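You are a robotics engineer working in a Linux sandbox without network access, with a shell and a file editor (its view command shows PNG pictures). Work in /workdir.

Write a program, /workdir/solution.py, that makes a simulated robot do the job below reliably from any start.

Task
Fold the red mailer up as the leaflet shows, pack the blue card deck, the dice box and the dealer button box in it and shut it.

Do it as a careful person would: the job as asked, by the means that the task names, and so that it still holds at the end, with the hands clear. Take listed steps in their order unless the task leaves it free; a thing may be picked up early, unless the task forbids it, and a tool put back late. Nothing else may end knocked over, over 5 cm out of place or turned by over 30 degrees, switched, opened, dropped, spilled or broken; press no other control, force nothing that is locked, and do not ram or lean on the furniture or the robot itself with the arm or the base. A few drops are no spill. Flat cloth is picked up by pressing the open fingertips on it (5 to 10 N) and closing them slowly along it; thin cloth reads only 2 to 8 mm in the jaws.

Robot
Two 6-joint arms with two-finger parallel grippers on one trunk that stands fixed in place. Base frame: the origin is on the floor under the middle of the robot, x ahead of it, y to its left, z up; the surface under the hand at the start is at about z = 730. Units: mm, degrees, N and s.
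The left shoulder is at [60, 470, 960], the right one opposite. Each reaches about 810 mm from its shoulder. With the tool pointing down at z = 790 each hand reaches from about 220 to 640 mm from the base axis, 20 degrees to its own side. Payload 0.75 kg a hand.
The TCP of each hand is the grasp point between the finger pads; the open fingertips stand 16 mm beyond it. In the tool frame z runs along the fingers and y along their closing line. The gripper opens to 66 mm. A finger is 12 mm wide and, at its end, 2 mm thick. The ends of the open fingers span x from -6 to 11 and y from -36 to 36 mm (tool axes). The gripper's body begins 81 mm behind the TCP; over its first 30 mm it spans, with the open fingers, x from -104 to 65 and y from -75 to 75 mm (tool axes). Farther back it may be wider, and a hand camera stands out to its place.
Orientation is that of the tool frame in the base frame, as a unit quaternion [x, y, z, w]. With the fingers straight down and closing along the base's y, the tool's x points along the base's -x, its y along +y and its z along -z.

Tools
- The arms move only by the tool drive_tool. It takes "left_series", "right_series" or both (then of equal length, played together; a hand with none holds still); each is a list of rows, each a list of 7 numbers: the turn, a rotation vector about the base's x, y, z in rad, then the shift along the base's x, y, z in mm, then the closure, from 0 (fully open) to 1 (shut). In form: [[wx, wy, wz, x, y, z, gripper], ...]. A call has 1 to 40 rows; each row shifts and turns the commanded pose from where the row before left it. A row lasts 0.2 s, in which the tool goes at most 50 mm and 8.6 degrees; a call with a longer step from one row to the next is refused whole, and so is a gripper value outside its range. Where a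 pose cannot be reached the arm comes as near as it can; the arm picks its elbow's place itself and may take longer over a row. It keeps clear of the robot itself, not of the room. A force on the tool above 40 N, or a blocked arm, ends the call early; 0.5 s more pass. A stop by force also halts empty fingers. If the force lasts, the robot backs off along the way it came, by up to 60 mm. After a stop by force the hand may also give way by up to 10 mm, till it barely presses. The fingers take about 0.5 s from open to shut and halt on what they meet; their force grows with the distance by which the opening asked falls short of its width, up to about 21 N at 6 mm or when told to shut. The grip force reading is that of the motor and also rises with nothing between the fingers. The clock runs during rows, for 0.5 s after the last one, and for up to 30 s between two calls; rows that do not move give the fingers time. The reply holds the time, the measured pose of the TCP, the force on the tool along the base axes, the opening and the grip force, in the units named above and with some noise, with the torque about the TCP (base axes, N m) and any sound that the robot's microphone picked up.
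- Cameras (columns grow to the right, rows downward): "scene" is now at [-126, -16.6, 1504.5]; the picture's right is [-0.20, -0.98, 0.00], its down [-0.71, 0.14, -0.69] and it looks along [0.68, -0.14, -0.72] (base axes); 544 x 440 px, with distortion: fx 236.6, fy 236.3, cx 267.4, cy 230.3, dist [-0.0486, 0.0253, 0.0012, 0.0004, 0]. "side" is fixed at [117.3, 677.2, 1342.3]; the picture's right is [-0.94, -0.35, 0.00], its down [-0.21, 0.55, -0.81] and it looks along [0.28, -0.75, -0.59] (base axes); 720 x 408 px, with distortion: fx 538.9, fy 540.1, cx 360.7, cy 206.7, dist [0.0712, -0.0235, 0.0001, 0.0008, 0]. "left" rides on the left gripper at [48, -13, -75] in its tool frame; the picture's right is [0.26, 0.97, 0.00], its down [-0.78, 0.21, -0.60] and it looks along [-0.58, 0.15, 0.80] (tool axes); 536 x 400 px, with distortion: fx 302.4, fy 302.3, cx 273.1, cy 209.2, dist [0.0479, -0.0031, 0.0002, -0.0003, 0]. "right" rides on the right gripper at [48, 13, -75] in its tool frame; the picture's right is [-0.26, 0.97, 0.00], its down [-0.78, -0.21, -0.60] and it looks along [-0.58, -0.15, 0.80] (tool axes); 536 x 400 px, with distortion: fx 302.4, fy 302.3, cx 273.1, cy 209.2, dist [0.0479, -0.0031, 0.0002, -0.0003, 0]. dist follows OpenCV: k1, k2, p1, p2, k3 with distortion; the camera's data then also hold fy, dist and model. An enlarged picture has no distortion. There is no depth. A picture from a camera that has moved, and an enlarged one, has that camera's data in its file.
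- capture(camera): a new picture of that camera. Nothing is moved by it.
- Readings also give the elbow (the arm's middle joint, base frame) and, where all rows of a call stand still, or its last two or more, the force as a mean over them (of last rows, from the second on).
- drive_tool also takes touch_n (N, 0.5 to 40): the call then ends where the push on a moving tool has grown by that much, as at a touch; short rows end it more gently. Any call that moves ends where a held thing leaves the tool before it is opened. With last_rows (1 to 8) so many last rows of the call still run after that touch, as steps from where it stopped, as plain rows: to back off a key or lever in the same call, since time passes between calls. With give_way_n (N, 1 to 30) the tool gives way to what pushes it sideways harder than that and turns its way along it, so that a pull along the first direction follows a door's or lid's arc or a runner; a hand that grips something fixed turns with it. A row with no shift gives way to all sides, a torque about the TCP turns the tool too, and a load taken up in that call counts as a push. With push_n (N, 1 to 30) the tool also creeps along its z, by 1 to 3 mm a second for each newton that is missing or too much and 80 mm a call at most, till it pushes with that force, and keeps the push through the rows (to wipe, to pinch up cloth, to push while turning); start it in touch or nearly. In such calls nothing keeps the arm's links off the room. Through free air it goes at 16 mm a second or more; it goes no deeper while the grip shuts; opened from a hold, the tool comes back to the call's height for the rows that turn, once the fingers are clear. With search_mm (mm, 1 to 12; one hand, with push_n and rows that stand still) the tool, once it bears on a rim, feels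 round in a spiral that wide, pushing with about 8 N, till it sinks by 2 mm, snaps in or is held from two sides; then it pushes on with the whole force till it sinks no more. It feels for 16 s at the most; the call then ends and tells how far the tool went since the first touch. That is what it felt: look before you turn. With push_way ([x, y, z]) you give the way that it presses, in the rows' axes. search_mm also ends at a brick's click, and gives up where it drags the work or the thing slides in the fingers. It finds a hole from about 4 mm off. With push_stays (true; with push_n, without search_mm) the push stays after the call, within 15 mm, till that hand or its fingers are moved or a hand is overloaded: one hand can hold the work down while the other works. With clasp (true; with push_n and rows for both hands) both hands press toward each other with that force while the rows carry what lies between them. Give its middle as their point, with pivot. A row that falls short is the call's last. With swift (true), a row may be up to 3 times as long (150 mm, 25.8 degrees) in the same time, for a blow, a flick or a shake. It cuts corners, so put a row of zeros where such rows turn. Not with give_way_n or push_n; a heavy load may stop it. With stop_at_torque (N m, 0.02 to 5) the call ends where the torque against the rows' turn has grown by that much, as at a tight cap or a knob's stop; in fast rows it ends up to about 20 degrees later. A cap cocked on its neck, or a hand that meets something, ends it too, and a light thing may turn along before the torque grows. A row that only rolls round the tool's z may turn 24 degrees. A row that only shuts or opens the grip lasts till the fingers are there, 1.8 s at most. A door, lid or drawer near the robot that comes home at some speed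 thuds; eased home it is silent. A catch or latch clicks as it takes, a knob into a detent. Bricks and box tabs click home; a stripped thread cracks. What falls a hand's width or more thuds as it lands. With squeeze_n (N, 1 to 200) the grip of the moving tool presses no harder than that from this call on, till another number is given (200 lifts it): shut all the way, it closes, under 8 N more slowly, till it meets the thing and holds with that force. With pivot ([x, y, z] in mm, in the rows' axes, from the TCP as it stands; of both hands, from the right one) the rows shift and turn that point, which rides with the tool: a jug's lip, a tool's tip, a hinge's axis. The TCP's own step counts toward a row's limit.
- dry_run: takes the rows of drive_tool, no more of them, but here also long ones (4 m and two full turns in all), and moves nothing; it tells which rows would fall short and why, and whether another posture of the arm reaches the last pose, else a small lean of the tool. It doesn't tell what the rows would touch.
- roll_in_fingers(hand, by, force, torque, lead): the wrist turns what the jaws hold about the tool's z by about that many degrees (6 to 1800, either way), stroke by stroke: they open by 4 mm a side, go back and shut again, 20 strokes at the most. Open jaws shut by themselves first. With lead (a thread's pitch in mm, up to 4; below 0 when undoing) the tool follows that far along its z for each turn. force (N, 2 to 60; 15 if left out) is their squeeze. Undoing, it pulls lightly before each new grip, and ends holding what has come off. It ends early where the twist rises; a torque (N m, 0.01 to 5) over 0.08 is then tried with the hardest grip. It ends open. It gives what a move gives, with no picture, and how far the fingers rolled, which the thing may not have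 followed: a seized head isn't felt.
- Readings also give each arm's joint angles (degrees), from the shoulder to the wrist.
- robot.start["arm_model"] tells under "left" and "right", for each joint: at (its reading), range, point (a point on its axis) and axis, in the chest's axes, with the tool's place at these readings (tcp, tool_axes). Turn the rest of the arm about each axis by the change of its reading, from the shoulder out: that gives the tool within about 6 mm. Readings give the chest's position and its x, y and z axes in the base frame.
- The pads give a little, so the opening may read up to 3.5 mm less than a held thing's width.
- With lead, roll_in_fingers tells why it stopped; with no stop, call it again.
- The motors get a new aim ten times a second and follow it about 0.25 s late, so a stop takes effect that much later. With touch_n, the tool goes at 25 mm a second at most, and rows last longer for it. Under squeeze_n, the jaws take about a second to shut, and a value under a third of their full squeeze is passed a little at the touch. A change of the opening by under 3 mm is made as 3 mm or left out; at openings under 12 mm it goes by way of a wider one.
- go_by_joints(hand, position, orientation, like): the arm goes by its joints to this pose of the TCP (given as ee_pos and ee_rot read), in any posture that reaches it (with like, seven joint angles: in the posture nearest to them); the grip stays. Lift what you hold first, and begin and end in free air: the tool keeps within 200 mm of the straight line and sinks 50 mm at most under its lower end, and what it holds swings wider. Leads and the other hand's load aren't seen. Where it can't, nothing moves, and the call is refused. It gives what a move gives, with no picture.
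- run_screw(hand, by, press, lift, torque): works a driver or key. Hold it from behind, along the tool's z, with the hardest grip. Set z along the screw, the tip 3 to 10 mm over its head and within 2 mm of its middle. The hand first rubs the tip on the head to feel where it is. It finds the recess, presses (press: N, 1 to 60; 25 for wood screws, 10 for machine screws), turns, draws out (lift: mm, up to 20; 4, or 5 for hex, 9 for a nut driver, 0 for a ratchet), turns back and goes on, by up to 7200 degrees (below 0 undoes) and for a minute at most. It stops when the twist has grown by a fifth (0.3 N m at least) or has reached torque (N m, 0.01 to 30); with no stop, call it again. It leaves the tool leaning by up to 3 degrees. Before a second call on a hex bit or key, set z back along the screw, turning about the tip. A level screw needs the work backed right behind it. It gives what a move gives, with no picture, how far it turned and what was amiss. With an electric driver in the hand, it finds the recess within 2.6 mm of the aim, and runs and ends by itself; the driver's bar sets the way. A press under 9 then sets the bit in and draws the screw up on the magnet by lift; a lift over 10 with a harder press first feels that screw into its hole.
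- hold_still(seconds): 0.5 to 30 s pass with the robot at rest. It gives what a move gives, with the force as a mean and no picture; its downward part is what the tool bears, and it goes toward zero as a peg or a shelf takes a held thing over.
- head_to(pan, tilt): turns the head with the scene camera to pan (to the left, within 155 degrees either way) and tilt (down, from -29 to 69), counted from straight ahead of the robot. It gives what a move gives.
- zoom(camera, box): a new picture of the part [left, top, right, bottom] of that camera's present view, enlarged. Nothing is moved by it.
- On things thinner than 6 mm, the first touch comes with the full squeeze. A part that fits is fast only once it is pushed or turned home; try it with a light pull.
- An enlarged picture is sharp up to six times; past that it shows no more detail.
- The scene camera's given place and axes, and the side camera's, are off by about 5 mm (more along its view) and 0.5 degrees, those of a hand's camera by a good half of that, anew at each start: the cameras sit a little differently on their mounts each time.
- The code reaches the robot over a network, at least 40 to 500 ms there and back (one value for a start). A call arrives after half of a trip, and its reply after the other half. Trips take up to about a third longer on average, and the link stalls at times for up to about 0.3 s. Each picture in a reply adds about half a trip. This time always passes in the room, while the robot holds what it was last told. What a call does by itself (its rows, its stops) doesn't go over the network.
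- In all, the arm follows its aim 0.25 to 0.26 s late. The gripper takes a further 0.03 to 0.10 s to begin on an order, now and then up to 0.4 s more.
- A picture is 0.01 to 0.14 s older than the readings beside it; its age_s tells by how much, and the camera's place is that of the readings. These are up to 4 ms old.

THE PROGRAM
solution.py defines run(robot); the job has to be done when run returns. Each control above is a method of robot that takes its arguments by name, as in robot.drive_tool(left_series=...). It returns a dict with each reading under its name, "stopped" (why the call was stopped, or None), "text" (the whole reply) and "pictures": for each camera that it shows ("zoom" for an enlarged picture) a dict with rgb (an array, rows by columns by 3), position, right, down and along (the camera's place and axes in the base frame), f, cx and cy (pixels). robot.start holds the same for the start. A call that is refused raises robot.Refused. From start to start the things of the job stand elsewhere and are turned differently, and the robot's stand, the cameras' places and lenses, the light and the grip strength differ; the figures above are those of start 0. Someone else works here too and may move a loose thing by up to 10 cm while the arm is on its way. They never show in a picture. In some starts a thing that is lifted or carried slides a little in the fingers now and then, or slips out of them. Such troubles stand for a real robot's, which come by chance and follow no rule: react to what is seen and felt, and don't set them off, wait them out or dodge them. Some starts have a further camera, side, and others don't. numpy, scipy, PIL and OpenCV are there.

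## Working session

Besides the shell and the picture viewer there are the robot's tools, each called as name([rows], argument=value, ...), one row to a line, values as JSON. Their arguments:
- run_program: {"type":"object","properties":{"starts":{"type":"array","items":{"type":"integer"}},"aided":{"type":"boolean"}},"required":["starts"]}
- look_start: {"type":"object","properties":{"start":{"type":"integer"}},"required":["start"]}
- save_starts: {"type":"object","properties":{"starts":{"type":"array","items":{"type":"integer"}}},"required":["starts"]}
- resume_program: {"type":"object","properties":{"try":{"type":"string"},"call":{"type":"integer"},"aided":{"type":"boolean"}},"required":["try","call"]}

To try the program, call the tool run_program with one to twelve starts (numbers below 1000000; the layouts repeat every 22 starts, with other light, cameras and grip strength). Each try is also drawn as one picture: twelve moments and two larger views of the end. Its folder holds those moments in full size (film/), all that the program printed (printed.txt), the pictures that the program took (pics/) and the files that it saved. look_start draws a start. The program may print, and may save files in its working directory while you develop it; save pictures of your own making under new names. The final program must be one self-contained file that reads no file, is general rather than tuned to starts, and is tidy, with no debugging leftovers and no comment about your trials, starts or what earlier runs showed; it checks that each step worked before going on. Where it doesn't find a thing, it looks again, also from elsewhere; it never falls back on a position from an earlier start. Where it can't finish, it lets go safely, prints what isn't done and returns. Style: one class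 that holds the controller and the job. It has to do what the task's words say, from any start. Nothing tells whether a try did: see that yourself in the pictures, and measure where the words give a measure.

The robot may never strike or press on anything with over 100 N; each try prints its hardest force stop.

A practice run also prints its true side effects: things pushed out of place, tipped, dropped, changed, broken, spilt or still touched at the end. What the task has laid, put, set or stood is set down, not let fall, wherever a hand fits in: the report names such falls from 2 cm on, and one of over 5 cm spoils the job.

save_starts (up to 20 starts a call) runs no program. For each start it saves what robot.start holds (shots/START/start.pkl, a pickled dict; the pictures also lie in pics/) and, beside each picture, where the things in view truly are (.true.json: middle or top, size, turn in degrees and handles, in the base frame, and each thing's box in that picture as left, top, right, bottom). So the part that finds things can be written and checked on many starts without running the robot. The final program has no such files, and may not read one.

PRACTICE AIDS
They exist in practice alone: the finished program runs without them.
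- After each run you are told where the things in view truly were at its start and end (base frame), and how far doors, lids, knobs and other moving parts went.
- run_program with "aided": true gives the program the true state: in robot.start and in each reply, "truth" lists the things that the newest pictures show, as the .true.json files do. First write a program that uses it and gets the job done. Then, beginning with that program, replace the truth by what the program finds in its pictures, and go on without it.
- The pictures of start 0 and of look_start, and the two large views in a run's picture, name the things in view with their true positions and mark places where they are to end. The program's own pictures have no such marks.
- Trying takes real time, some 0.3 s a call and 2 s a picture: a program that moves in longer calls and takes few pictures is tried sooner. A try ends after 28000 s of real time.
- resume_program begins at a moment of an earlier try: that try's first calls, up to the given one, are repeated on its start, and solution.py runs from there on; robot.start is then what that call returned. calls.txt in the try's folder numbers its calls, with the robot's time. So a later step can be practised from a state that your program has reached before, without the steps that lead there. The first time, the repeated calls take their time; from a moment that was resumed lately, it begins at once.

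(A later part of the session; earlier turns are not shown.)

run_program(starts=[66,68,69,70,74,76,77,78,79,82,84,85], aided=true)

```text
start 66: the program ran to its end; ended at 1230 s after 485 calls; force stops 1, the hardest at 40 N; side effects: none; picture: runs/073_start66/film.png
truly, at the start (base frame, mm): red mailer middle [312.0, -46.0, 731.0], turned -83.0 degrees; blue card deck middle [551.0, 269.0, 739.0], turned -101.0 degrees; red mailer inside top [316.0, -45.0, 733.0], turned -83.0 degrees; dice box middle [527.0, -208.0, 739.0], turned 27.0 degrees; dealer button box middle [532.0, -305.0, 738.0], turned 78.0 degrees; red mailer right wall top middle [333.0, -214.0, 731.0], turned to 0.0 degrees (shut 90.0, open 0.0); red mailer right inner wall middle [338.0, -251.0, 731.0], turned to 0.0 degrees (shut 90.0, open 0.0); red mailer right outer wall middle [329.0, -177.0, 731.0], turned to -0.0 degrees (shut 90.0, open 0.0); red mailer right back ear middle [418.0, -155.0, 731.0], turned to 0.0 degrees (shut 90.0, open 0.0); red mailer right front ear middle [236.0, -178.0, 731.0], turned to -0.0 degrees (shut 90.0, open 0.0); red mailer left outer wall middle [295.0, 86.0, 731.0], turned to -0.0 degrees (shut 90.0, open 0.0); red mailer left back ear middle [388.0, 86.0, 731.0], turned to 0.0 degrees (shut 90.0, open 0.0); red mailer left wall top middle [291.0, 123.0, 731.0], turned to 0.0 degrees (shut 90.0, open 0.0); red mailer left inner wall middle [286.0, 159.0, 731.0], turned to 0.0 degrees (shut 90.0, open 0.0); red mailer right lid wing middle [509.0, -134.0, 731.0], turned to 0.0 degrees (shut 90.0, open 0.0); red mailer left front ear middle [206.0, 63.0, 731.0], turned to -0.0 degrees (shut 90.0, open 0.0)
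truly, at the end (base frame, mm): red mailer middle [371.0, 12.0, 731.0], turned -91.0 degrees; blue card deck middle [376.0, 40.0, 742.0], turned -89.0 degrees; red mailer inside top [375.0, 12.0, 733.0], turned -91.0 degrees; dice box middle [370.0, -24.0, 742.0], turned 0.0 degrees; dealer button box middle [369.0, 40.0, 759.0], turned 89.0 degrees; red mailer left wall top middle [372.0, 107.0, 800.0], turned to 86.7 degrees (shut 90.0, open 0.0); red mailer left front ear middle [339.0, 108.0, 765.0], turned to 89.5 degrees (shut 90.0, open 0.0); red mailer left outer wall middle [372.0, 111.0, 766.0], turned to 89.6 degrees (shut 90.0, open 0.0); red mailer left inner wall middle [372.0, 104.0, 766.0], turned to 92.7 degrees (shut 90.0, open 0.0); red mailer right wall top middle [369.0, -83.0, 800.0], turned to 89.3 degrees (shut 90.0, open 0.0); red mailer left lid wing middle [373.0, 98.0, 772.0], turned to 92.4 degrees (shut 90.0, open 0.0); red mailer left back ear middle [404.0, 107.0, 764.0], turned to 89.5 degrees (shut 90.0, open 0.0); red mailer right front ear middle [336.0, -82.0, 765.0], turned to 89.5 degrees (shut 90.0, open 0.0); red mailer right outer wall middle [369.0, -86.0, 766.0], turned to 89.6 degrees (shut 90.0, open 0.0); red mailer right inner wall middle [369.0, -79.0, 766.0], turned to 90.1 degrees (shut 90.0, open 0.0); red mailer right back ear middle [401.0, -83.0, 764.0], turned to 89.5 degrees (shut 90.0, open 0.0)
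truly, parts that move: red mailer right wall top turns from 90 (shut) to 0 (open) degrees: 0 at the start, -0.7 to 100 on the way, 89.3 at the end; red mailer right inner wall turns from 90 (shut) to 0 (open) degrees: 0 at the start, -0.2 to 110.8 on the way, 90.1 at the end; red mailer right outer wall turns from 90 (shut) to 0 (open) degrees: -0 at the start, -0 to 90.4 on the way, 89.6 at the end; red mailer right back ear turns from 90 (shut) to 0 (open) degrees: 0 at the start, -18.8 to 160.9 on the way, 89.5 at the end; red mailer right front ear turns from 90 (shut) to 0 (open) degrees: -0 at the start, -64.2 to 169 on the way, 89.5 at the end; red mailer left outer wall turns from 90 (shut) to 0 (open) degrees: -0 at the start, -0.1 to 90.4 on the way, 89.6 at the end; red mailer left back ear turns from 90 (shut) to 0 (open) degrees: 0 at the start, -18.8 to 153.8 on the way, 89.5 at the end; red mailer left wall top turns from 90 (shut) to 0 (open) degrees: 0 at the start, -0.4 to 99.5 on the way, 86.7 at the end

start 68: the program ran to its end; ended at 1035 s after 460 calls; force stops 0; side effects: none; picture: runs/073_start68/film.png
truly, at the start (base frame, mm): red mailer middle [296.0, -7.0, 731.0], turned -60.0 degrees; blue card deck middle [459.0, 239.0, 739.0], turned 41.0 degrees; red mailer inside top [299.0, -5.0, 733.0], turned -60.0 degrees; dice box middle [395.0, -288.0, 739.0], turned 5.0 degrees; dealer button box middle [574.0, -313.0, 738.0], turned 63.0 degrees; red mailer right inner wall middle [397.0, -187.0, 731.0], turned to 0.0 degrees (shut 90.0, open 0.0); red mailer right wall top middle [379.0, -155.0, 731.0], turned to 0.0 degrees (shut 90.0, open 0.0); red mailer right outer wall middle [361.0, -122.0,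 731.0], turned to -0.0 degrees (shut 90.0, open 0.0); red mailer right front ear middle [276.0, -158.0, 731.0], turned to -0.0 degrees (shut 90.0, open 0.0); red mailer right back ear middle [435.0, -67.0, 731.0], turned to 0.0 degrees (shut 90.0, open 0.0); red mailer left outer wall middle [230.0, 108.0, 731.0], turned to -0.0 degrees (shut 90.0, open 0.0); red mailer left back ear middle [315.0, 144.0, 731.0], turned to 0.0 degrees (shut 90.0, open 0.0); red mailer left wall top middle [212.0, 141.0, 731.0], turned to 0.0 degrees (shut 90.0, open 0.0); red mailer back wall middle [377.0, 39.0, 731.0], turned to -0.0 degrees (shut 90.0, open 0.0); red mailer left front ear middle [156.0, 54.0, 731.0], turned to -0.0 degrees (shut 90.0, open 0.0); red mailer left inner wall middle [194.0, 173.0, 731.0], turned to 0.0 degrees (shut 90.0, open 0.0)
truly, at the end (base frame, mm): red mailer middle [375.0, 5.0, 731.0], turned -92.0 degrees; blue card deck middle [378.0, 33.0, 742.0], turned 89.0 degrees; red mailer inside top [379.0, 5.0, 733.0], turned -92.0 degrees; dice box middle [377.0, -34.0, 742.0], turned -2.0 degrees; dealer button box middle [380.0, 34.0, 759.0], turned 89.0 degrees; red mailer left wall top middle [379.0, 101.0, 799.0], turned to 93.2 degrees (shut 90.0, open 0.0); red mailer right wall top middle [372.0, -90.0, 799.0], turned to 92.2 degrees (shut 90.0, open 0.0); red mailer left front ear middle [346.0, 102.0, 765.0], turned to 89.5 degrees (shut 90.0, open 0.0); red mailer left outer wall middle [379.0, 104.0, 766.0], turned to 89.6 degrees (shut 90.0, open 0.0); red mailer right front ear middle [339.0, -88.0, 765.0], turned to 89.5 degrees (shut 90.0, open 0.0); red mailer right outer wall middle [372.0, -93.0, 766.0], turned to 89.6 degrees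 (shut 90.0, open 0.0); red mailer left inner wall middle [378.0, 97.0, 766.0], turned to 86.2 degrees (shut 90.0, open 0.0); red mailer left lid wing middle [379.0, 92.0, 772.0], turned to 91.6 degrees (shut 90.0, open 0.0); red mailer right inner wall middle [372.0, -86.0, 766.0], turned to 87.2 degrees (shut 90.0, open 0.0); red mailer left back ear middle [411.0, 99.0, 764.0], turned to 89.5 degrees (shut 90.0, open 0.0); red mailer right back ear middle [404.0, -91.0, 764.0], turned to 89.5 degrees (shut 90.0, open 0.0)
truly, parts that move: red mailer right inner wall turns from 90 (shut) to 0 (open) degrees: 0 at the start, 0 to 111.5 on the way, 87.2 at the end; red mailer right wall top turns from 90 (shut) to 0 (open) degrees: 0 at the start, -1.6 to 99.5 on the way, 92.2 at the end; red mailer right outer wall turns from 90 (shut) to 0 (open) degrees: -0 at the start, -0 to 90.4 on the way, 89.6 at the end; red mailer right front ear turns from 90 (shut) to 0 (open) degrees: -0 at the start, -69.6 to 167.1 on the way, 89.5 at the end; red mailer right back ear turns from 90 (shut) to 0 (open) degrees: 0 at the start, -20.1 to 157.8 on the way, 89.5 at the end; red mailer left outer wall turns from 90 (shut) to 0 (open) degrees: -0 at the start, -0 to 90.4 on the way, 89.6 at the end; red mailer left back ear turns from 90 (shut) to 0 (open) degrees: 0 at the start, -20.1 to 157.2 on the way, 89.5 at the end; red mailer left wall top turns from 90 (shut) to 0 (open) degrees: 0 at the start, -1.2 to 99.9 on the way, 93.2 at the end

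start 69: the program ran to its end; ended at 1110 s after 479 calls; force stops 0; side effects: none; picture: runs/073_start69/film.png
truly, at the start (base frame, mm): red mailer middle [261.0, -151.0, 731.0], turned -108.0 degrees; blue card deck middle [435.0, 97.0, 739.0], turned 102.0 degrees; red mailer inside top [265.0, -153.0, 733.0], turned -108.0 degrees; dice box middle [556.0, -379.0, 739.0], turned 164.0 degrees; dealer button box middle [379.0, -431.0, 738.0], turned 155.0 degrees; red mailer left outer wall middle [302.0, -26.0, 731.0], turned to -0.0 degrees (shut 90.0, open 0.0); red mailer left wall top middle [314.0, 10.0, 731.0], turned to 0.0 degrees (shut 90.0, open 0.0); red mailer left front ear middle [212.0, -8.0, 731.0], turned to -0.0 degrees (shut 90.0, open 0.0); red mailer left inner wall middle [325.0, 45.0, 731.0], turned to 0.0 degrees (shut 90.0, open 0.0); red mailer left back ear middle [386.0, -65.0, 731.0], turned to 0.0 degrees (shut 90.0, open 0.0); red mailer front wall middle [173.0, -123.0, 731.0], turned to 0.0 degrees (shut 90.0, open 0.0); red mailer back wall middle [349.0, -180.0, 731.0], turned to -0.0 degrees (shut 90.0, open 0.0); red mailer left lid wing middle [471.0, -102.0, 731.0], turned to 0.0 degrees (shut 90.0, open 0.0); red mailer right inner wall middle [197.0, -348.0, 731.0], turned to 0.0 degrees (shut 90.0, open 0.0); red mailer right back ear middle [310.0, -295.0, 731.0], turned to 0.0 degrees (shut 90.0, open 0.0); red mailer lid middle [436.0, -209.0, 731.0], turned to -0.0 degrees (shut 90.0, open 0.0)
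truly, at the end (base frame, mm): red mailer middle [361.0, 4.0, 731.0], turned -91.0 degrees; blue card deck middle [363.0, 29.0, 742.0], turned 89.0 degrees; red mailer inside top [365.0, 4.0, 733.0], turned -91.0 degrees; dice box middle [361.0, -35.0, 742.0], turned 180.0 degrees; dealer button box middle [363.0, 32.0, 759.0], turned 179.0 degrees; red mailer right wall top middle [360.0, -91.0, 800.0], turned to 90.3 degrees (shut 90.0, open 0.0); red mailer left wall top middle [362.0, 99.0, 799.0], turned to 92.6 degrees (shut 90.0, open 0.0); red mailer left front ear middle [329.0, 99.0, 765.0], turned to 89.5 degrees (shut 90.0, open 0.0); red mailer right front ear middle [327.0, -91.0, 765.0], turned to 89.5 degrees (shut 90.0, open 0.0); red mailer right outer wall middle [360.0, -95.0, 766.0], turned to 89.6 degrees (shut 90.0, open 0.0); red mailer left outer wall middle [362.0, 102.0, 766.0], turned to 89.6 degrees (shut 90.0, open 0.0); red mailer right inner wall middle [360.0, -87.0, 766.0], turned to 89.1 degrees (shut 90.0, open 0.0); red mailer left inner wall middle [362.0, 95.0, 766.0], turned to 86.8 degrees (shut 90.0, open 0.0); red mailer left lid wing middle [363.0, 90.0, 772.0], turned to 92.4 degrees (shut 90.0, open 0.0); red mailer right back ear middle [392.0, -91.0, 764.0], turned to 89.5 degrees (shut 90.0, open 0.0); red mailer right lid wing middle [361.0, -79.0, 772.0], turned to 98.7 degrees (shut 90.0, open 0.0)
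truly, parts that move: red mailer left outer wall turns from 90 (shut) to 0 (open) degrees: -0 at the start, -0.1 to 90.4 on the way, 89.6 at the end; red mailer left wall top turns from 90 (shut) to 0 (open) degrees: 0 at the start, -1.1 to 99.7 on the way, 92.6 at the end; red mailer left front ear turns from 90 (shut) to 0 (open) degrees: -0 at the start, -69.1 to 164.9 on the way, 89.5 at the end; red mailer left inner wall turns from 90 (shut) to 0 (open) degrees: 0 at the start, -0.1 to 109.2 on the way, 86.8 at the end; red mailer left back ear turns from 90 (shut) to 0 (open) degrees: 0 at the start, -19.5 to 158.6 on the way, 89.5 at the end; red mailer front wall turns from 90 (shut) to 0 (open) degrees: 0 at the start, 0 to 158.6 on the way, 89.2 at the end; red mailer back wall turns from 90 (shut) to 0 (open) degrees: -0 at the start, -0.1 to 144.3 on the way, 91.1 at the end; red mailer left lid wing turns from 90 (shut) to 0 (open) degrees: 0 at the start, 0 to 172 on the way, 92.4 at the end

start 70: the program ran to its end; ended at 267 s after 153 calls; force stops 0; side effects: none; picture: runs/073_start70/film.png
truly, at the start (base frame, mm): red mailer middle [273.0, -51.0, 731.0], turned -110.0 degrees; blue card deck middle [570.0, 262.0, 739.0], turned -48.0 degrees; red mailer inside top [277.0, -52.0, 733.0], turned -110.0 degrees; dice box middle [559.0, -289.0, 739.0], turned 116.0 degrees; dealer button box middle [305.0, -308.0, 738.0], turned 23.0 degrees; red mailer left outer wall middle [319.0, 74.0, 731.0], turned to -0.0 degrees (shut 90.0, open 0.0); red mailer left wall top middle [331.0, 109.0, 731.0], turned to 0.0 degrees (shut 90.0, open 0.0); red mailer left inner wall middle [344.0, 143.0, 731.0], turned to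 0.0 degrees (shut 90.0, open 0.0); red mailer left back ear middle [401.0, 32.0, 731.0], turned to 0.0 degrees (shut 90.0, open 0.0); red mailer right lid wing middle [408.0, -220.0, 731.0], turned to 0.0 degrees (shut 90.0, open 0.0); red mailer left front ear middle [229.0, 95.0, 731.0], turned to -0.0 degrees (shut 90.0, open 0.0); red mailer right back ear middle [318.0, -196.0, 731.0], turned to 0.0 degrees (shut 90.0, open 0.0); red mailer back wall middle [361.0, -83.0, 731.0], turned to -0.0 degrees (shut 90.0, open 0.0); red mailer left lid wing middle [485.0, -8.0, 731.0], turned to 0.0 degrees (shut 90.0, open 0.0); red mailer front wall middle [186.0, -19.0, 731.0], turned to 0.0 degrees (shut 90.0, open 0.0); red mailer lid middle [447.0, -114.0, 731.0], turned to -0.0 degrees (shut 90.0, open 0.0)
truly, at the end (base frame, mm): red mailer middle [273.0, -51.0, 731.0], turned -110.0 degrees; blue card deck middle [679.0, 229.0, 739.0], turned -53.0 degrees; red mailer inside top [277.0, -52.0, 733.0], turned -110.0 degrees; dice box middle [559.0, -289.0, 739.0], turned 116.0 degrees; dealer button box middle [305.0, -308.0, 738.0], turned 23.0 degrees; red mailer right inner wall middle [203.0, -245.0, 731.0], turned to 0.0 degrees (shut 90.0, open 0.0); red mailer right back ear middle [318.0, -196.0, 731.0], turned to 0.0 degrees (shut 90.0, open 0.0); red mailer right wall top middle [215.0, -210.0, 731.0], turned to 0.0 degrees (shut 90.0, open 0.0); red mailer right lid wing middle [408.0, -220.0, 731.0], turned to 0.0 degrees (shut 90.0, open 0.0); red mailer right outer wall middle [228.0, -175.0, 731.0], turned to -0.0 degrees (shut 90.0, open 0.0); red mailer left inner wall middle [344.0, 143.0, 731.0], turned to 0.0 degrees (shut 90.0, open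 0.0); red mailer left wall top middle [331.0, 109.0, 731.0], turned to 0.0 degrees (shut 90.0, open 0.0); red mailer right front ear middle [146.0, -133.0, 731.0], turned to -0.0 degrees (shut 90.0, open 0.0); red mailer left front ear middle [229.0, 95.0, 731.0], turned to -0.0 degrees (shut 90.0, open 0.0); red mailer lid middle [447.0, -114.0, 731.0], turned to -0.0 degrees (shut 90.0, open 0.0); red mailer back wall middle [361.0, -83.0, 731.0], turned to -0.0 degrees (shut 90.0, open 0.0)
truly, parts that move: red mailer left outer wall turns from 90 (shut) to 0 (open) degrees: -0 at the start, -0 to -0 on the way, -0 at the end; red mailer left wall top turns from 90 (shut) to 0 (open) degrees: 0 at the start, 0 to 0 on the way, 0 at the end; red mailer left inner wall turns from 90 (shut) to 0 (open) degrees: 0 at the start, 0 to 0 on the way, 0 at the end; red mailer left back ear turns from 90 (shut) to 0 (open) degrees: 0 at the start, 0 to 0 on the way, 0 at the end; red mailer right lid wing turns from 90 (shut) to 0 (open) degrees: 0 at the start, 0 to 0 on the way, 0 at the end; red mailer left front ear turns from 90 (shut) to 0 (open) degrees: -0 at the start, -0 to -0 on the way, -0 at the end; red mailer right back ear turns from 90 (shut) to 0 (open) degrees: 0 at the start, 0 to 0 on the way, 0 at the end; red mailer back wall turns from 90 (shut) to 0 (open) degrees: -0 at the start, -0 to -0 on the way, -0 at the end
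FAILED 1 RuntimeError: no attempt worked

start 74: the program ran to its end; ended at 1175 s after 483 calls; force stops 2, the hardest at 40 N; side effects: none; picture: runs/073_start74/film.png
truly, at the start (base frame, mm): red mailer middle [313.0, 26.0, 731.0], turned -75.0 degrees; blue card deck middle [434.0, 261.0, 739.0], turned 104.0 degrees; red mailer inside top [317.0, 27.0, 733.0], turned -75.0 degrees; dice box middle [487.0, -166.0, 739.0], turned 102.0 degrees; dealer button box middle [425.0, -296.0, 738.0], turned -20.0 degrees; red mailer right wall top middle [357.0, -138.0, 731.0], turned to 0.0 degrees (shut 90.0, open 0.0); red mailer right outer wall middle [347.0, -102.0, 731.0], turned to -0.0 degrees (shut 90.0, open 0.0); red mailer right inner wall middle [366.0, -173.0, 731.0], turned to 0.0 degrees (shut 90.0, open 0.0); red mailer right front ear middle [256.0, -114.0, 731.0], turned to -0.0 degrees (shut 90.0, open 0.0); red mailer left back ear middle [371.0, 167.0, 731.0], turned to 0.0 degrees (shut 90.0, open 0.0); red mailer left outer wall middle [280.0, 155.0, 731.0], turned to -0.0 degrees (shut 90.0, open 0.0); red mailer back wall middle [404.0, 50.0, 731.0], turned to -0.0 degrees (shut 90.0, open 0.0); red mailer right back ear middle [433.0, -68.0, 731.0], turned to 0.0 degrees (shut 90.0, open 0.0); red mailer left wall top middle [270.0, 191.0, 731.0], turned to 0.0 degrees (shut 90.0, open 0.0); red mailer left lid wing middle [464.0, 182.0, 731.0], turned to 0.0 degrees (shut 90.0, open 0.0); red mailer left inner wall middle [261.0, 226.0, 731.0], turned to 0.0 degrees (shut 90.0, open 0.0)
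truly, at the end (base frame, mm): red mailer middle [366.0, 1.0, 731.0], turned -92.0 degrees; blue card deck middle [370.0, 31.0, 742.0], turned 89.0 degrees; red mailer inside top [370.0, 1.0, 733.0], turned -92.0 degrees; dice box middle [363.0, -36.0, 742.0], turned 178.0 degrees; dealer button box middle [367.0, 31.0, 759.0], turned -2.0 degrees; red mailer left wall top middle [370.0, 96.0, 799.0], turned to 93.3 degrees (shut 90.0, open 0.0); red mailer left front ear middle [337.0, 97.0, 765.0], turned to 89.5 degrees (shut 90.0, open 0.0); red mailer left outer wall middle [370.0, 100.0, 766.0], turned to 89.6 degrees (shut 90.0, open 0.0); red mailer right wall top middle [363.0, -94.0, 799.0], turned to 92.5 degrees (shut 90.0, open 0.0); red mailer left inner wall middle [369.0, 92.0, 766.0], turned to 86.1 degrees (shut 90.0, open 0.0); red mailer left lid wing middle [370.0, 87.0, 772.0], turned to 92.5 degrees (shut 90.0, open 0.0); red mailer right outer wall middle [363.0, -97.0, 766.0], turned to 89.6 degrees (shut 90.0, open 0.0); red mailer right front ear middle [330.0, -93.0, 765.0], turned to 89.5 degrees (shut 90.0, open 0.0); red mailer left back ear middle [402.0, 95.0, 764.0], turned to 89.5 degrees (shut 90.0, open 0.0); red mailer right inner wall middle [363.0, -90.0, 766.0], turned to 86.8 degrees (shut 90.0, open 0.0); red mailer right back ear middle [395.0, -95.0, 764.0], turned to 89.5 degrees (shut 90.0, open 0.0)
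truly, parts that move: red mailer right wall top turns from 90 (shut) to 0 (open) degrees: 0 at the start, -0.9 to 99.8 on the way, 92.5 at the end; red mailer right outer wall turns from 90 (shut) to 0 (open) degrees: -0 at the start, -0 to 90.4 on the way, 89.6 at the end; red mailer right inner wall turns from 90 (shut) to 0 (open) degrees: 0 at the start, -0.3 to 110.5 on the way, 86.8 at the end; red mailer right front ear turns from 90 (shut) to 0 (open) degrees: -0 at the start, -68.3 to 165.9 on the way, 89.5 at the end; red mailer left back ear turns from 90 (shut) to 0 (open) degrees: 0 at the start, -22.3 to 161.1 on the way, 89.5 at the end; red mailer left outer wall turns from 90 (shut) to 0 (open) degrees: -0 at the start, -0.2 to 90.4 on the way, 89.6 at the end; red mailer back wall turns from 90 (shut) to 0 (open) degrees: -0 at the start, -0.1 to 145.5 on the way, 91.1 at the end; red mailer right back ear turns from 90 (shut) to 0 (open) degrees: 0 at the start, -22.3 to 159.3 on the way, 89.5 at the end

start 76: the program ran to its end; ended at 1121 s after 460 calls; force stops 1, the hardest at 40 N; side effects: none; picture: runs/073_start76/film.png
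truly, at the start (base frame, mm): red mailer middle [291.0, -114.0, 731.0], turned -97.0 degrees; blue card deck middle [513.0, 92.0, 739.0], turned 106.0 degrees; red mailer inside top [295.0, -115.0, 733.0], turned -97.0 degrees; dice box middle [549.0, -316.0, 739.0], turned -57.0 degrees; dealer button box middle [404.0, -350.0, 738.0], turned -47.0 degrees; red mailer right inner wall middle [265.0, -319.0, 731.0], turned to 0.0 degrees (shut 90.0, open 0.0); red mailer right wall top middle [269.0, -283.0, 731.0], turned to 0.0 degrees (shut 90.0, open 0.0); red mailer right outer wall middle [274.0, -246.0, 731.0], turned to -0.0 degrees (shut 90.0, open 0.0); red mailer right back ear middle [366.0, -246.0, 731.0], turned to 0.0 degrees (shut 90.0, open 0.0); red mailer left outer wall middle [307.0, 17.0, 731.0], turned to -0.0 degrees (shut 90.0, open 0.0); red mailer left back ear middle [397.0, -5.0, 731.0], turned to 0.0 degrees (shut 90.0, open 0.0); red mailer left wall top middle [312.0, 54.0, 731.0], turned to 0.0 degrees (shut 90.0, open 0.0); red mailer right front ear middle [185.0, -223.0, 731.0], turned to -0.0 degrees (shut 90.0, open 0.0); red mailer left inner wall middle [317.0, 91.0, 731.0], turned to 0.0 degrees (shut 90.0, open 0.0); red mailer right lid wing middle [460.0, -249.0, 731.0], turned to 0.0 degrees (shut 90.0, open 0.0); red mailer left front ear middle [215.0, 18.0, 731.0], turned to -0.0 degrees (shut 90.0, open 0.0)
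truly, at the end (base frame, mm): red mailer middle [364.0, 2.0, 731.0], turned -92.0 degrees; blue card deck middle [364.0, 28.0, 742.0], turned 88.0 degrees; red mailer inside top [368.0, 2.0, 733.0], turned -92.0 degrees; dice box middle [364.0, -40.0, 742.0], turned -1.0 degrees; dealer button box middle [365.0, 29.0, 759.0], turned -92.0 degrees; red mailer right wall top middle [360.0, -93.0, 799.0], turned to 92.0 degrees (shut 90.0, open 0.0); red mailer left wall top middle [367.0, 97.0, 799.0], turned to 90.7 degrees (shut 90.0, open 0.0); red mailer right outer wall middle [360.0, -96.0, 766.0], turned to 89.6 degrees (shut 90.0, open 0.0); red mailer left front ear middle [334.0, 98.0, 765.0], turned to 89.5 degrees (shut 90.0, open 0.0); red mailer right front ear middle [327.0, -92.0, 765.0], turned to 89.5 degrees (shut 90.0, open 0.0); red mailer left outer wall middle [367.0, 101.0, 766.0], turned to 89.6 degrees (shut 90.0, open 0.0); red mailer right inner wall middle [360.0, -89.0, 766.0], turned to 87.4 degrees (shut 90.0, open 0.0); red mailer left inner wall middle [367.0, 93.0, 766.0], turned to 88.7 degrees (shut 90.0, open 0.0); red mailer right back ear middle [392.0, -94.0, 764.0], turned to 89.5 degrees (shut 90.0, open 0.0); red mailer right lid wing middle [362.0, -81.0, 772.0], turned to 98.7 degrees (shut 90.0, open 0.0); red mailer left lid wing middle [368.0, 88.0, 772.0], turned to 92.2 degrees (shut 90.0, open 0.0)
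truly, parts that move: red mailer right inner wall turns from 90 (shut) to 0 (open) degrees: 0 at the start, -0.2 to 111.6 on the way, 87.4 at the end; red mailer right wall top turns from 90 (shut) to 0 (open) degrees: 0 at the start, -1.1 to 99.1 on the way, 92 at the end; red mailer right outer wall turns from 90 (shut) to 0 (open) degrees: -0 at the start, -0.1 to 90.4 on the way, 89.6 at the end; red mailer right back ear turns from 90 (shut) to 0 (open) degrees: 0 at the start, -22.2 to 158.6 on the way, 89.5 at the end; red mailer left outer wall turns from 90 (shut) to 0 (open) degrees: -0 at the start, -0.1 to 90.4 on the way, 89.6 at the end; red mailer left back ear turns from 90 (shut) to 0 (open) degrees: 0 at the start, -22.2 to 148.8 on the way, 89.5 at the end; red mailer left wall top turns from 90 (shut) to 0 (open) degrees: 0 at the start, -0.6 to 99.8 on the way, 90.7 at the end; red mailer right front ear turns from 90 (shut) to 0 (open) degrees: -0 at the start, -65.2 to 165.2 on the way, 89.5 at the end

start 77: the program ran to its end; ended at 1058 s after 454 calls; force stops 0; side effects: none; picture: runs/073_start77/film.png
truly, at the start (base frame, mm): red mailer middle [279.0, -91.0, 731.0], turned -113.0 degrees; blue card deck middle [435.0, 173.0, 739.0], turned 160.0 degrees; red mailer inside top [282.0, -92.0, 733.0], turned -113.0 degrees; dice box middle [400.0, -391.0, 739.0], turned 131.0 degrees; dealer button box middle [581.0, -332.0, 738.0], turned -90.0 degrees; red mailer right back ear middle [316.0, -238.0, 731.0], turned to 0.0 degrees (shut 90.0, open 0.0); red mailer right inner wall middle [199.0, -281.0, 731.0], turned to 0.0 degrees (shut 90.0, open 0.0); red mailer right lid wing middle [406.0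, -266.0, 731.0], turned to 0.0 degrees (shut 90.0, open 0.0); red mailer right wall top middle [213.0, -247.0, 731.0], turned to 0.0 degrees (shut 90.0, open 0.0); red mailer left outer wall middle [330.0, 32.0, 731.0], turned to -0.0 degrees (shut 90.0, open 0.0); red mailer left wall top middle [344.0, 66.0, 731.0], turned to 0.0 degrees (shut 90.0, open 0.0); red mailer right outer wall middle [227.0, -213.0, 731.0], turned to -0.0 degrees (shut 90.0, open 0.0); red mailer left back ear middle [410.0, -14.0, 731.0], turned to 0.0 degrees (shut 90.0, open 0.0); red mailer left inner wall middle [358.0, 100.0, 731.0], turned to 0.0 degrees (shut 90.0, open 0.0); red mailer left front ear middle [241.0, 57.0, 731.0], turned to -0.0 degrees (shut 90.0, open 0.0); red mailer back wall middle [364.0, -127.0, 731.0], turned to -0.0 degrees (shut 90.0, open 0.0)
truly, at the end (base frame, mm): red mailer middle [357.0, 9.0, 731.0], turned -89.0 degrees; blue card deck middle [357.0, 35.0, 742.0], turned 91.0 degrees; red mailer inside top [361.0, 9.0, 733.0], turned -89.0 degrees; dice box middle [357.0, -29.0, 742.0], turned -179.0 degrees; dealer button box middle [361.0, 38.0, 759.0], turned -88.0 degrees; red mailer left wall top middle [354.0, 104.0, 799.0], turned to 93.7 degrees (shut 90.0, open 0.0); red mailer right wall top middle [359.0, -86.0, 799.0], turned to 90.5 degrees (shut 90.0, open 0.0); red mailer left front ear middle [321.0, 103.0, 764.0], turned to 89.5 degrees (shut 90.0, open 0.0); red mailer left outer wall middle [354.0, 107.0, 766.0], turned to 89.6 degrees (shut 90.0, open 0.0); red mailer left inner wall middle [354.0, 100.0, 766.0], turned to 85.7 degrees (shut 90.0, open 0.0); red mailer right front ear middle [326.0, -87.0, 764.0], turned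 to 89.5 degrees (shut 90.0, open 0.0); red mailer right outer wall middle [359.0, -90.0, 766.0], turned to 89.6 degrees (shut 90.0, open 0.0); red mailer left lid wing middle [356.0, 95.0, 772.0], turned to 91.7 degrees (shut 90.0, open 0.0); red mailer left back ear middle [386.0, 105.0, 764.0], turned to 89.5 degrees (shut 90.0, open 0.0); red mailer right inner wall middle [359.0, -82.0, 766.0], turned to 88.9 degrees (shut 90.0, open 0.0); red mailer right back ear middle [391.0, -85.0, 764.0], turned to 89.5 degrees (shut 90.0, open 0.0)
truly, parts that move: red mailer right back ear turns from 90 (shut) to 0 (open) degrees: 0 at the start, -18.9 to 154.6 on the way, 89.5 at the end; red mailer right inner wall turns from 90 (shut) to 0 (open) degrees: 0 at the start, -0.1 to 110.2 on the way, 88.9 at the end; red mailer right lid wing turns from 90 (shut) to 0 (open) degrees: 0 at the start, -1.4 to 172 on the way, 99.1 at the end; red mailer right wall top turns from 90 (shut) to 0 (open) degrees: 0 at the start, -0.9 to 98.8 on the way, 90.5 at the end; red mailer left outer wall turns from 90 (shut) to 0 (open) degrees: -0 at the start, -0.2 to 90.4 on the way, 89.6 at the end; red mailer left wall top turns from 90 (shut) to 0 (open) degrees: 0 at the start, -0.5 to 99.7 on the way, 93.7 at the end; red mailer right outer wall turns from 90 (shut) to 0 (open) degrees: -0 at the start, -0 to 90.4 on the way, 89.6 at the end; red mailer left back ear turns from 90 (shut) to 0 (open) degrees: 0 at the start, -18.9 to 157.3 on the way, 89.5 at the end

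start 78: the program ran to its end; ended at 1164 s after 465 calls; force stops 0; side effects: none; picture: runs/073_start78/film.png
truly, at the start (base frame, mm): red mailer middle [264.0, 23.0, 731.0], turned -108.0 degrees; blue card deck middle [515.0, 314.0, 739.0], turned -142.0 degrees; red mailer inside top [268.0, 21.0, 733.0], turned -108.0 degrees; dice box middle [431.0, -311.0, 739.0], turned 71.0 degrees; dealer button box middle [515.0, -197.0, 738.0], turned -17.0 degrees; red mailer right lid wing middle [406.0, -140.0, 731.0], turned to 0.0 degrees (shut 90.0, open 0.0); red mailer right back ear middle [315.0, -121.0, 731.0], turned to 0.0 degrees (shut 90.0, open 0.0); red mailer right inner wall middle [202.0, -174.0, 731.0], turned to 0.0 degrees (shut 90.0, open 0.0); red mailer right wall top middle [213.0, -139.0, 731.0], turned to 0.0 degrees (shut 90.0, open 0.0); red mailer right outer wall middle [224.0, -104.0, 731.0], turned to -0.0 degrees (shut 90.0, open 0.0); red mailer lid middle [440.0, -33.0, 731.0], turned to -0.0 degrees (shut 90.0, open 0.0); red mailer back wall middle [353.0, -6.0, 731.0], turned to -0.0 degrees (shut 90.0, open 0.0); red mailer tuck flap middle [524.0, -60.0, 731.0], turned to -0.0 degrees (shut 90.0, open 0.0); red mailer left outer wall middle [304.0, 149.0, 731.0], turned to -0.0 degrees (shut 90.0, open 0.0); red mailer front wall middle [176.0, 51.0, 731.0], turned to 0.0 degrees (shut 90.0, open 0.0); red mailer left front ear middle [214.0, 166.0, 731.0], turned to -0.0 degrees (shut 90.0, open 0.0)
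truly, at the end (base frame, mm): red mailer middle [359.0, 9.0, 731.0], turned -91.0 degrees; blue card deck middle [361.0, 38.0, 742.0], turned -91.0 degrees; red mailer inside top [363.0, 9.0, 733.0], turned -91.0 degrees; dice box middle [357.0, -31.0, 742.0], turned -2.0 degrees; dealer button box middle [360.0, 34.0, 759.0], turned -1.0 degrees; red mailer left wall top middle [361.0, 105.0, 799.0], turned to 93.7 degrees (shut 90.0, open 0.0); red mailer left front ear middle [328.0, 105.0, 764.0], turned to 89.5 degrees (shut 90.0, open 0.0); red mailer left outer wall middle [361.0, 108.0, 766.0], turned to 89.6 degrees (shut 90.0, open 0.0); red mailer right wall top middle [358.0, -86.0, 799.0], turned to 92.6 degrees (shut 90.0, open 0.0); red mailer left inner wall middle [361.0, 101.0, 766.0], turned to 85.6 degrees (shut 90.0, open 0.0); red mailer left lid wing middle [362.0, 95.0, 772.0], turned to 92.4 degrees (shut 90.0, open 0.0); red mailer left back ear middle [393.0, 104.0, 764.0], turned to 89.5 degrees (shut 90.0, open 0.0); red mailer right outer wall middle [358.0, -89.0, 766.0], turned to 89.6 degrees (shut 90.0, open 0.0); red mailer right front ear middle [325.0, -85.0, 764.0], turned to 89.5 degrees (shut 90.0, open 0.0); red mailer right inner wall middle [358.0, -82.0, 766.0], turned to 86.8 degrees (shut 90.0, open 0.0); red mailer right back ear middle [390.0, -86.0, 764.0], turned to 89.5 degrees (shut 90.0, open 0.0)
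truly, parts that move: red mailer right lid wing turns from 90 (shut) to 0 (open) degrees: 0 at the start, 0 to 172 on the way, 99.3 at the end; red mailer right back ear turns from 90 (shut) to 0 (open) degrees: 0 at the start, -20.2 to 156.4 on the way, 89.5 at the end; red mailer right inner wall turns from 90 (shut) to 0 (open) degrees: 0 at the start, -0.1 to 111 on the way, 86.8 at the end; red mailer right wall top turns from 90 (shut) to 0 (open) degrees: 0 at the start, -0.7 to 99.1 on the way, 92.6 at the end; red mailer right outer wall turns from 90 (shut) to 0 (open) degrees: -0 at the start, -0 to 90.4 on the way, 89.6 at the end; red mailer lid turns from 90 (shut) to 0 (open) degrees: -0 at the start, -31.6 to 91.2 on the way, 91.2 at the end; red mailer back wall turns from 90 (shut) to 0 (open) degrees: -0 at the start, -0 to 144.6 on the way, 91.1 at the end; red mailer tuck flap turns from 90 (shut) to 0 (open) degrees: -0 at the start, -0 to 128.5 on the way, 88.4 at the end

start 79: the program ran to its end; ended at 1169 s after 475 calls; force stops 0; side effects: none; picture: runs/073_start79/film.png
truly, at the start (base frame, mm): red mailer middle [256.0, 11.0, 731.0], turned -75.0 degrees; blue card deck middle [526.0, 313.0, 739.0], turned 139.0 degrees; red mailer inside top [260.0, 12.0, 733.0], turned -75.0 degrees; dice box middle [535.0, -213.0, 739.0], turned 64.0 degrees; dealer button box middle [489.0, -314.0, 738.0], turned 135.0 degrees; red mailer right inner wall middle [309.0, -189.0, 731.0], turned to 0.0 degrees (shut 90.0, open 0.0); red mailer right wall top middle [299.0, -154.0, 731.0], turned to 0.0 degrees (shut 90.0, open 0.0); red mailer right back ear middle [376.0, -84.0, 731.0], turned to 0.0 degrees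 (shut 90.0, open 0.0); red mailer right outer wall middle [290.0, -118.0, 731.0], turned to -0.0 degrees (shut 90.0, open 0.0); red mailer left back ear middle [314.0, 151.0, 731.0], turned to 0.0 degrees (shut 90.0, open 0.0); red mailer left outer wall middle [223.0, 139.0, 731.0], turned to -0.0 degrees (shut 90.0, open 0.0); red mailer left wall top middle [213.0, 175.0, 731.0], turned to 0.0 degrees (shut 90.0, open 0.0); red mailer back wall middle [346.0, 34.0, 731.0], turned to -0.0 degrees (shut 90.0, open 0.0); red mailer right lid wing middle [463.0, -51.0, 731.0], turned to 0.0 degrees (shut 90.0, open 0.0); red mailer left inner wall middle [204.0, 210.0, 731.0], turned to 0.0 degrees (shut 90.0, open 0.0); red mailer left front ear middle [137.0, 105.0, 731.0], turned to -0.0 degrees (shut 90.0, open 0.0)
truly, at the end (base frame, mm): red mailer middle [371.0, 4.0, 731.0], turned -92.0 degrees; blue card deck middle [374.0, 33.0, 742.0], turned 89.0 degrees; red mailer inside top [375.0, 4.0, 733.0], turned -92.0 degrees; dice box middle [376.0, -33.0, 742.0], turned -2.0 degrees; dealer button box middle [374.0, 34.0, 759.0], turned 178.0 degrees; red mailer left wall top middle [374.0, 99.0, 799.0], turned to 91.3 degrees (shut 90.0, open 0.0); red mailer left front ear middle [341.0, 100.0, 765.0], turned to 89.5 degrees (shut 90.0, open 0.0); red mailer right wall top middle [368.0, -91.0, 799.0], turned to 92.5 degrees (shut 90.0, open 0.0); red mailer left outer wall middle [374.0, 102.0, 766.0], turned to 89.6 degrees (shut 90.0, open 0.0); red mailer left inner wall middle [374.0, 95.0, 766.0], turned to 88.1 degrees (shut 90.0, open 0.0); red mailer left lid wing middle [375.0, 90.0, 772.0], turned to 92.2 degrees (shut 90.0, open 0.0); red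 mailer right outer wall middle [367.0, -95.0, 766.0], turned to 89.6 degrees (shut 90.0, open 0.0); red mailer right front ear middle [335.0, -90.0, 765.0], turned to 89.5 degrees (shut 90.0, open 0.0); red mailer left back ear middle [406.0, 98.0, 764.0], turned to 89.5 degrees (shut 90.0, open 0.0); red mailer right inner wall middle [368.0, -87.0, 766.0], turned to 86.9 degrees (shut 90.0, open 0.0); red mailer right back ear middle [400.0, -92.0, 764.0], turned to 89.5 degrees (shut 90.0, open 0.0)
truly, parts that move: red mailer right inner wall turns from 90 (shut) to 0 (open) degrees: 0 at the start, -0.4 to 110.2 on the way, 86.9 at the end; red mailer right wall top turns from 90 (shut) to 0 (open) degrees: 0 at the start, -0.8 to 99.9 on the way, 92.5 at the end; red mailer right back ear turns from 90 (shut) to 0 (open) degrees: 0 at the start, -19.1 to 159 on the way, 89.5 at the end; red mailer right outer wall turns from 90 (shut) to 0 (open) degrees: -0 at the start, -0 to 90.4 on the way, 89.6 at the end; red mailer left back ear turns from 90 (shut) to 0 (open) degrees: 0 at the start, -19.1 to 160.1 on the way, 89.5 at the end; red mailer left outer wall turns from 90 (shut) to 0 (open) degrees: -0 at the start, -0 to 90.4 on the way, 89.6 at the end; red mailer left wall top turns from 90 (shut) to 0 (open) degrees: 0 at the start, -0.9 to 100 on the way, 91.3 at the end; red mailer back wall turns from 90 (shut) to 0 (open) degrees: -0 at the start, -0.1 to 144.2 on the way, 91.1 at the end

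start 82: the program ran to its end; ended at 1043 s after 449 calls; force stops 0; side effects: none; picture: runs/073_start82/film.png
truly, at the start (base frame, mm): red mailer middle [282.0, -85.0, 731.0], turned -84.0 degrees; blue card deck middle [555.0, 157.0, 739.0], turned 20.0 degrees; red mailer inside top [286.0, -85.0, 733.0], turned -84.0 degrees; dice box middle [526.0, -262.0, 739.0], turned 161.0 degrees; dealer button box middle [515.0, -362.0, 738.0], turned -150.0 degrees; red mailer left outer wall middle [269.0, 46.0, 731.0], turned to -0.0 degrees (shut 90.0, open 0.0); red mailer left wall top middle [266.0, 84.0, 731.0], turned to 0.0 degrees (shut 90.0, open 0.0); red mailer left inner wall middle [262.0, 120.0, 731.0], turned to 0.0 degrees (shut 90.0, open 0.0); red mailer left back ear middle [362.0, 44.0, 731.0], turned to 0.0 degrees (shut 90.0, open 0.0); red mailer right inner wall middle [302.0, -291.0, 731.0], turned to 0.0 degrees (shut 90.0, open 0.0); red mailer left front ear middle [179.0, 26.0, 731.0], turned to -0.0 degrees (shut 90.0, open 0.0); red mailer right wall top middle [299.0, -255.0, 731.0], turned to 0.0 degrees (shut 90.0, open 0.0); red mailer right back ear middle [385.0, -197.0, 731.0], turned to 0.0 degrees (shut 90.0, open 0.0); red mailer back wall middle [375.0, -76.0, 731.0], turned to -0.0 degrees (shut 90.0, open 0.0); red mailer front wall middle [190.0, -94.0, 731.0], turned to 0.0 degrees (shut 90.0, open 0.0); red mailer left lid wing middle [455.0, 44.0, 731.0], turned to 0.0 degrees (shut 90.0, open 0.0)
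truly, at the end (base frame, mm): red mailer middle [372.0, 10.0, 731.0], turned -90.0 degrees; blue card deck middle [369.0, 38.0, 742.0], turned 90.0 degrees; red mailer inside top [376.0, 10.0, 733.0], turned -90.0 degrees; dice box middle [377.0, -27.0, 742.0], turned -180.0 degrees; dealer button box middle [372.0, 40.0, 759.0], turned -180.0 degrees; red mailer left wall top middle [371.0, 105.0, 799.0], turned to 93.8 degrees (shut 90.0, open 0.0); red mailer left front ear middle [338.0, 105.0, 765.0], turned to 89.5 degrees (shut 90.0, open 0.0); red mailer right wall top middle [373.0, -85.0, 799.0], turned to 92.4 degrees (shut 90.0, open 0.0); red mailer left outer wall middle [371.0, 109.0, 766.0], turned to 89.6 degrees (shut 90.0, open 0.0); red mailer left inner wall middle [371.0, 101.0, 766.0], turned to 85.6 degrees (shut 90.0, open 0.0); red mailer left lid wing middle [373.0, 96.0, 772.0], turned to 91.8 degrees (shut 90.0, open 0.0); red mailer right front ear middle [339.0, -85.0, 765.0], turned to 89.5 degrees (shut 90.0, open 0.0); red mailer right outer wall middle [373.0, -88.0, 766.0], turned to 89.6 degrees (shut 90.0, open 0.0); red mailer left back ear middle [403.0, 105.0, 764.0], turned to 89.5 degrees (shut 90.0, open 0.0); red mailer right inner wall middle [372.0, -81.0, 766.0], turned to 87.0 degrees (shut 90.0, open 0.0); red mailer right lid wing middle [373.0, -73.0, 772.0], turned to 99.8 degrees (shut 90.0, open 0.0)
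truly, parts that move: red mailer left outer wall turns from 90 (shut) to 0 (open) degrees: -0 at the start, -0 to 90.4 on the way, 89.6 at the end; red mailer left wall top turns from 90 (shut) to 0 (open) degrees: 0 at the start, -1 to 99.9 on the way, 93.8 at the end; red mailer left inner wall turns from 90 (shut) to 0 (open) degrees: 0 at the start, -0.1 to 107.8 on the way, 85.6 at the end; red mailer left back ear turns from 90 (shut) to 0 (open) degrees: 0 at the start, -16.4 to 157.4 on the way, 89.5 at the end; red mailer right inner wall turns from 90 (shut) to 0 (open) degrees: 0 at the start, -0.2 to 110.7 on the way, 87 at the end; red mailer left front ear turns from 90 (shut) to 0 (open) degrees: -0 at the start, -66.2 to 163.6 on the way, 89.5 at the end; red mailer right wall top turns from 90 (shut) to 0 (open) degrees: 0 at the start, -0.5 to 99 on the way, 92.4 at the end; red mailer right back ear turns from 90 (shut) to 0 (open) degrees: 0 at the start, -16.4 to 158.8 on the way, 89.5 at the end

start 84: the program ran to its end; ended at 1173 s after 472 calls; force stops 0; side effects: none; picture: runs/073_start84/film.png
truly, at the start (base frame, mm): red mailer middle [291.0, -24.0, 731.0], turned -99.0 degrees; blue card deck middle [513.0, 262.0, 739.0], turned 125.0 degrees; red mailer inside top [294.0, -25.0, 733.0], turned -99.0 degrees; dice box middle [578.0, -252.0, 739.0], turned -34.0 degrees; dealer button box middle [402.0, -305.0, 738.0], turned -48.0 degrees; red mailer right lid wing middle [455.0, -165.0, 731.0], turned to 0.0 degrees (shut 90.0, open 0.0); red mailer right back ear middle [361.0, -159.0, 731.0], turned to 0.0 degrees (shut 90.0, open 0.0); red mailer left outer wall middle [312.0, 107.0, 731.0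], turned to -0.0 degrees (shut 90.0, open 0.0); red mailer left back ear middle [401.0, 81.0, 731.0], turned to 0.0 degrees (shut 90.0, open 0.0); red mailer lid middle [473.0, -54.0, 731.0], turned to -0.0 degrees (shut 90.0, open 0.0); red mailer left wall top middle [318.0, 144.0, 731.0], turned to 0.0 degrees (shut 90.0, open 0.0); red mailer right wall top middle [263.0, -192.0, 731.0], turned to 0.0 degrees (shut 90.0, open 0.0); red mailer right inner wall middle [257.0, -228.0, 731.0], turned to 0.0 degrees (shut 90.0, open 0.0); red mailer tuck flap middle [559.0, -68.0, 731.0], turned to -0.0 degrees (shut 90.0, open 0.0); red mailer right outer wall middle [269.0, -155.0, 731.0], turned to -0.0 degrees (shut 90.0, open 0.0); red mailer back wall middle [382.0, -39.0, 731.0], turned to -0.0 degrees (shut 90.0, open 0.0)
truly, at the end (base frame, mm): red mailer middle [362.0, 2.0, 731.0], turned -93.0 degrees; blue card deck middle [361.0, 32.0, 742.0], turned 88.0 degrees; red mailer inside top [366.0, 2.0, 733.0], turned -93.0 degrees; dice box middle [362.0, -34.0, 742.0], turned -3.0 degrees; dealer button box middle [366.0, 35.0, 759.0], turned -91.0 degrees; red mailer left wall top middle [366.0, 97.0, 799.0], turned to 93.8 degrees (shut 90.0, open 0.0); red mailer right wall top middle [358.0, -93.0, 799.0], turned to 92.0 degrees (shut 90.0, open 0.0); red mailer left front ear middle [333.0, 99.0, 765.0], turned to 89.5 degrees (shut 90.0, open 0.0); red mailer left outer wall middle [367.0, 101.0, 766.0], turned to 89.6 degrees (shut 90.0, open 0.0); red mailer right outer wall middle [358.0, -96.0, 766.0], turned to 89.6 degrees (shut 90.0, open 0.0); red mailer right front ear middle [325.0, -91.0, 765.0], turned to 89.5 degrees (shut 90.0,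 open 0.0); red mailer left inner wall middle [366.0, 94.0, 766.0], turned to 85.6 degrees (shut 90.0, open 0.0); red mailer left lid wing middle [367.0, 87.0, 772.0], turned to 94.1 degrees (shut 90.0, open 0.0); red mailer right inner wall middle [358.0, -89.0, 766.0], turned to 87.3 degrees (shut 90.0, open 0.0); red mailer left back ear middle [398.0, 96.0, 764.0], turned to 89.5 degrees (shut 90.0, open 0.0); red mailer right back ear middle [390.0, -94.0, 764.0], turned to 89.5 degrees (shut 90.0, open 0.0)
truly, parts that move: red mailer right lid wing turns from 90 (shut) to 0 (open) degrees: 0 at the start, -1.1 to 172 on the way, 98.7 at the end; red mailer right back ear turns from 90 (shut) to 0 (open) degrees: 0 at the start, -17.4 to 160.5 on the way, 89.5 at the end; red mailer left outer wall turns from 90 (shut) to 0 (open) degrees: -0 at the start, -0 to 90.4 on the way, 89.6 at the end; red mailer left back ear turns from 90 (shut) to 0 (open) degrees: 0 at the start, -17.4 to 154.7 on the way, 89.5 at the end; red mailer lid turns from 90 (shut) to 0 (open) degrees: -0 at the start, -30.9 to 91.2 on the way, 91.2 at the end; red mailer left wall top turns from 90 (shut) to 0 (open) degrees: 0 at the start, -1.2 to 99 on the way, 93.8 at the end; red mailer right wall top turns from 90 (shut) to 0 (open) degrees: 0 at the start, -0.6 to 99.9 on the way, 92 at the end; red mailer right inner wall turns from 90 (shut) to 0 (open) degrees: 0 at the start, -0.2 to 110.1 on the way, 87.3 at the end

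start 85: the program ran to its end; ended at 1158 s after 462 calls; force stops 0; side effects: none; picture: runs/073_start85/film.png
truly, at the start (base frame, mm): red mailer middle [306.0, -38.0, 731.0], turned -110.0 degrees; blue card deck middle [499.0, 249.0, 739.0], turned 144.0 degrees; red mailer inside top [310.0, -40.0, 733.0], turned -110.0 degrees; dice box middle [516.0, -279.0, 739.0], turned 40.0 degrees; dealer button box middle [425.0, -334.0, 738.0], turned 93.0 degrees; red mailer left wall top middle [364.0, 122.0, 731.0], turned to 0.0 degrees (shut 90.0, open 0.0); red mailer right back ear middle [351.0, -183.0, 731.0], turned to 0.0 degrees (shut 90.0, open 0.0); red mailer left inner wall middle [376.0, 156.0, 731.0], turned to 0.0 degrees (shut 90.0, open 0.0); red mailer left outer wall middle [351.0, 86.0, 731.0], turned to -0.0 degrees (shut 90.0, open 0.0); red mailer right lid wing middle [441.0, -207.0, 731.0], turned to 0.0 degrees (shut 90.0, open 0.0); red mailer left back ear middle [433.0, 45.0, 731.0], turned to 0.0 degrees (shut 90.0, open 0.0); red mailer right outer wall middle [261.0, -163.0, 731.0], turned to -0.0 degrees (shut 90.0, open 0.0); red mailer right wall top middle [248.0, -198.0, 731.0], turned to 0.0 degrees (shut 90.0, open 0.0); red mailer left front ear middle [261.0, 107.0, 731.0], turned to -0.0 degrees (shut 90.0, open 0.0); red mailer right inner wall middle [236.0, -232.0, 731.0], turned to 0.0 degrees (shut 90.0, open 0.0); red mailer back wall middle [394.0, -70.0, 731.0], turned to -0.0 degrees (shut 90.0, open 0.0)
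truly, at the end (base frame, mm): red mailer middle [368.0, 3.0, 731.0], turned -90.0 degrees; blue card deck middle [371.0, 27.0, 742.0], turned 90.0 degrees; red mailer inside top [372.0, 2.0, 733.0], turned -90.0 degrees; dice box middle [369.0, -36.0, 742.0], turned 0.0 degrees; dealer button box middle [371.0, 29.0, 759.0], turned 90.0 degrees; red mailer left wall top middle [369.0, 98.0, 799.0], turned to 92.6 degrees (shut 90.0, open 0.0); red mailer right wall top middle [368.0, -93.0, 799.0], turned to 92.2 degrees (shut 90.0, open 0.0); red mailer left front ear middle [336.0, 98.0, 764.0], turned to 89.5 degrees (shut 90.0, open 0.0); red mailer left outer wall middle [369.0, 101.0, 766.0], turned to 89.6 degrees (shut 90.0, open 0.0); red mailer right front ear middle [335.0, -93.0, 764.0], turned to 89.5 degrees (shut 90.0, open 0.0); red mailer right outer wall middle [368.0, -96.0, 766.0], turned to 89.6 degrees (shut 90.0, open 0.0); red mailer left inner wall middle [369.0, 94.0, 766.0], turned to 86.7 degrees (shut 90.0, open 0.0); red mailer left lid wing middle [370.0, 88.0, 772.0], turned to 92.8 degrees (shut 90.0, open 0.0); red mailer right inner wall middle [368.0, -89.0, 766.0], turned to 87.2 degrees (shut 90.0, open 0.0); red mailer left back ear middle [401.0, 98.0, 764.0], turned to 89.5 degrees (shut 90.0, open 0.0); red mailer right lid wing middle [369.0, -80.0, 772.0], turned to 99.2 degrees (shut 90.0, open 0.0)
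truly, parts that move: red mailer left wall top turns from 90 (shut) to 0 (open) degrees: 0 at the start, -0.7 to 99.2 on the way, 92.6 at the end; red mailer right back ear turns from 90 (shut) to 0 (open) degrees: 0 at the start, -23.8 to 159 on the way, 89.5 at the end; red mailer left inner wall turns from 90 (shut) to 0 (open) degrees: 0 at the start, 0 to 110.2 on the way, 86.7 at the end; red mailer left outer wall turns from 90 (shut) to 0 (open) degrees: -0 at the start, -0.1 to 90.4 on the way, 89.6 at the end; red mailer right lid wing turns from 90 (shut) to 0 (open) degrees: 0 at the start, 0 to 172 on the way, 99.2 at the end; red mailer left back ear turns from 90 (shut) to 0 (open) degrees: 0 at the start, -23.8 to 156.3 on the way, 89.5 at the end; red mailer right outer wall turns from 90 (shut) to 0 (open) degrees: -0 at the start, -0 to 90.3 on the way, 89.6 at the end; red mailer right wall top turns from 90 (shut) to 0 (open) degrees: 0 at the start, -1.2 to 97.9 on the way, 92.2 at the end
```

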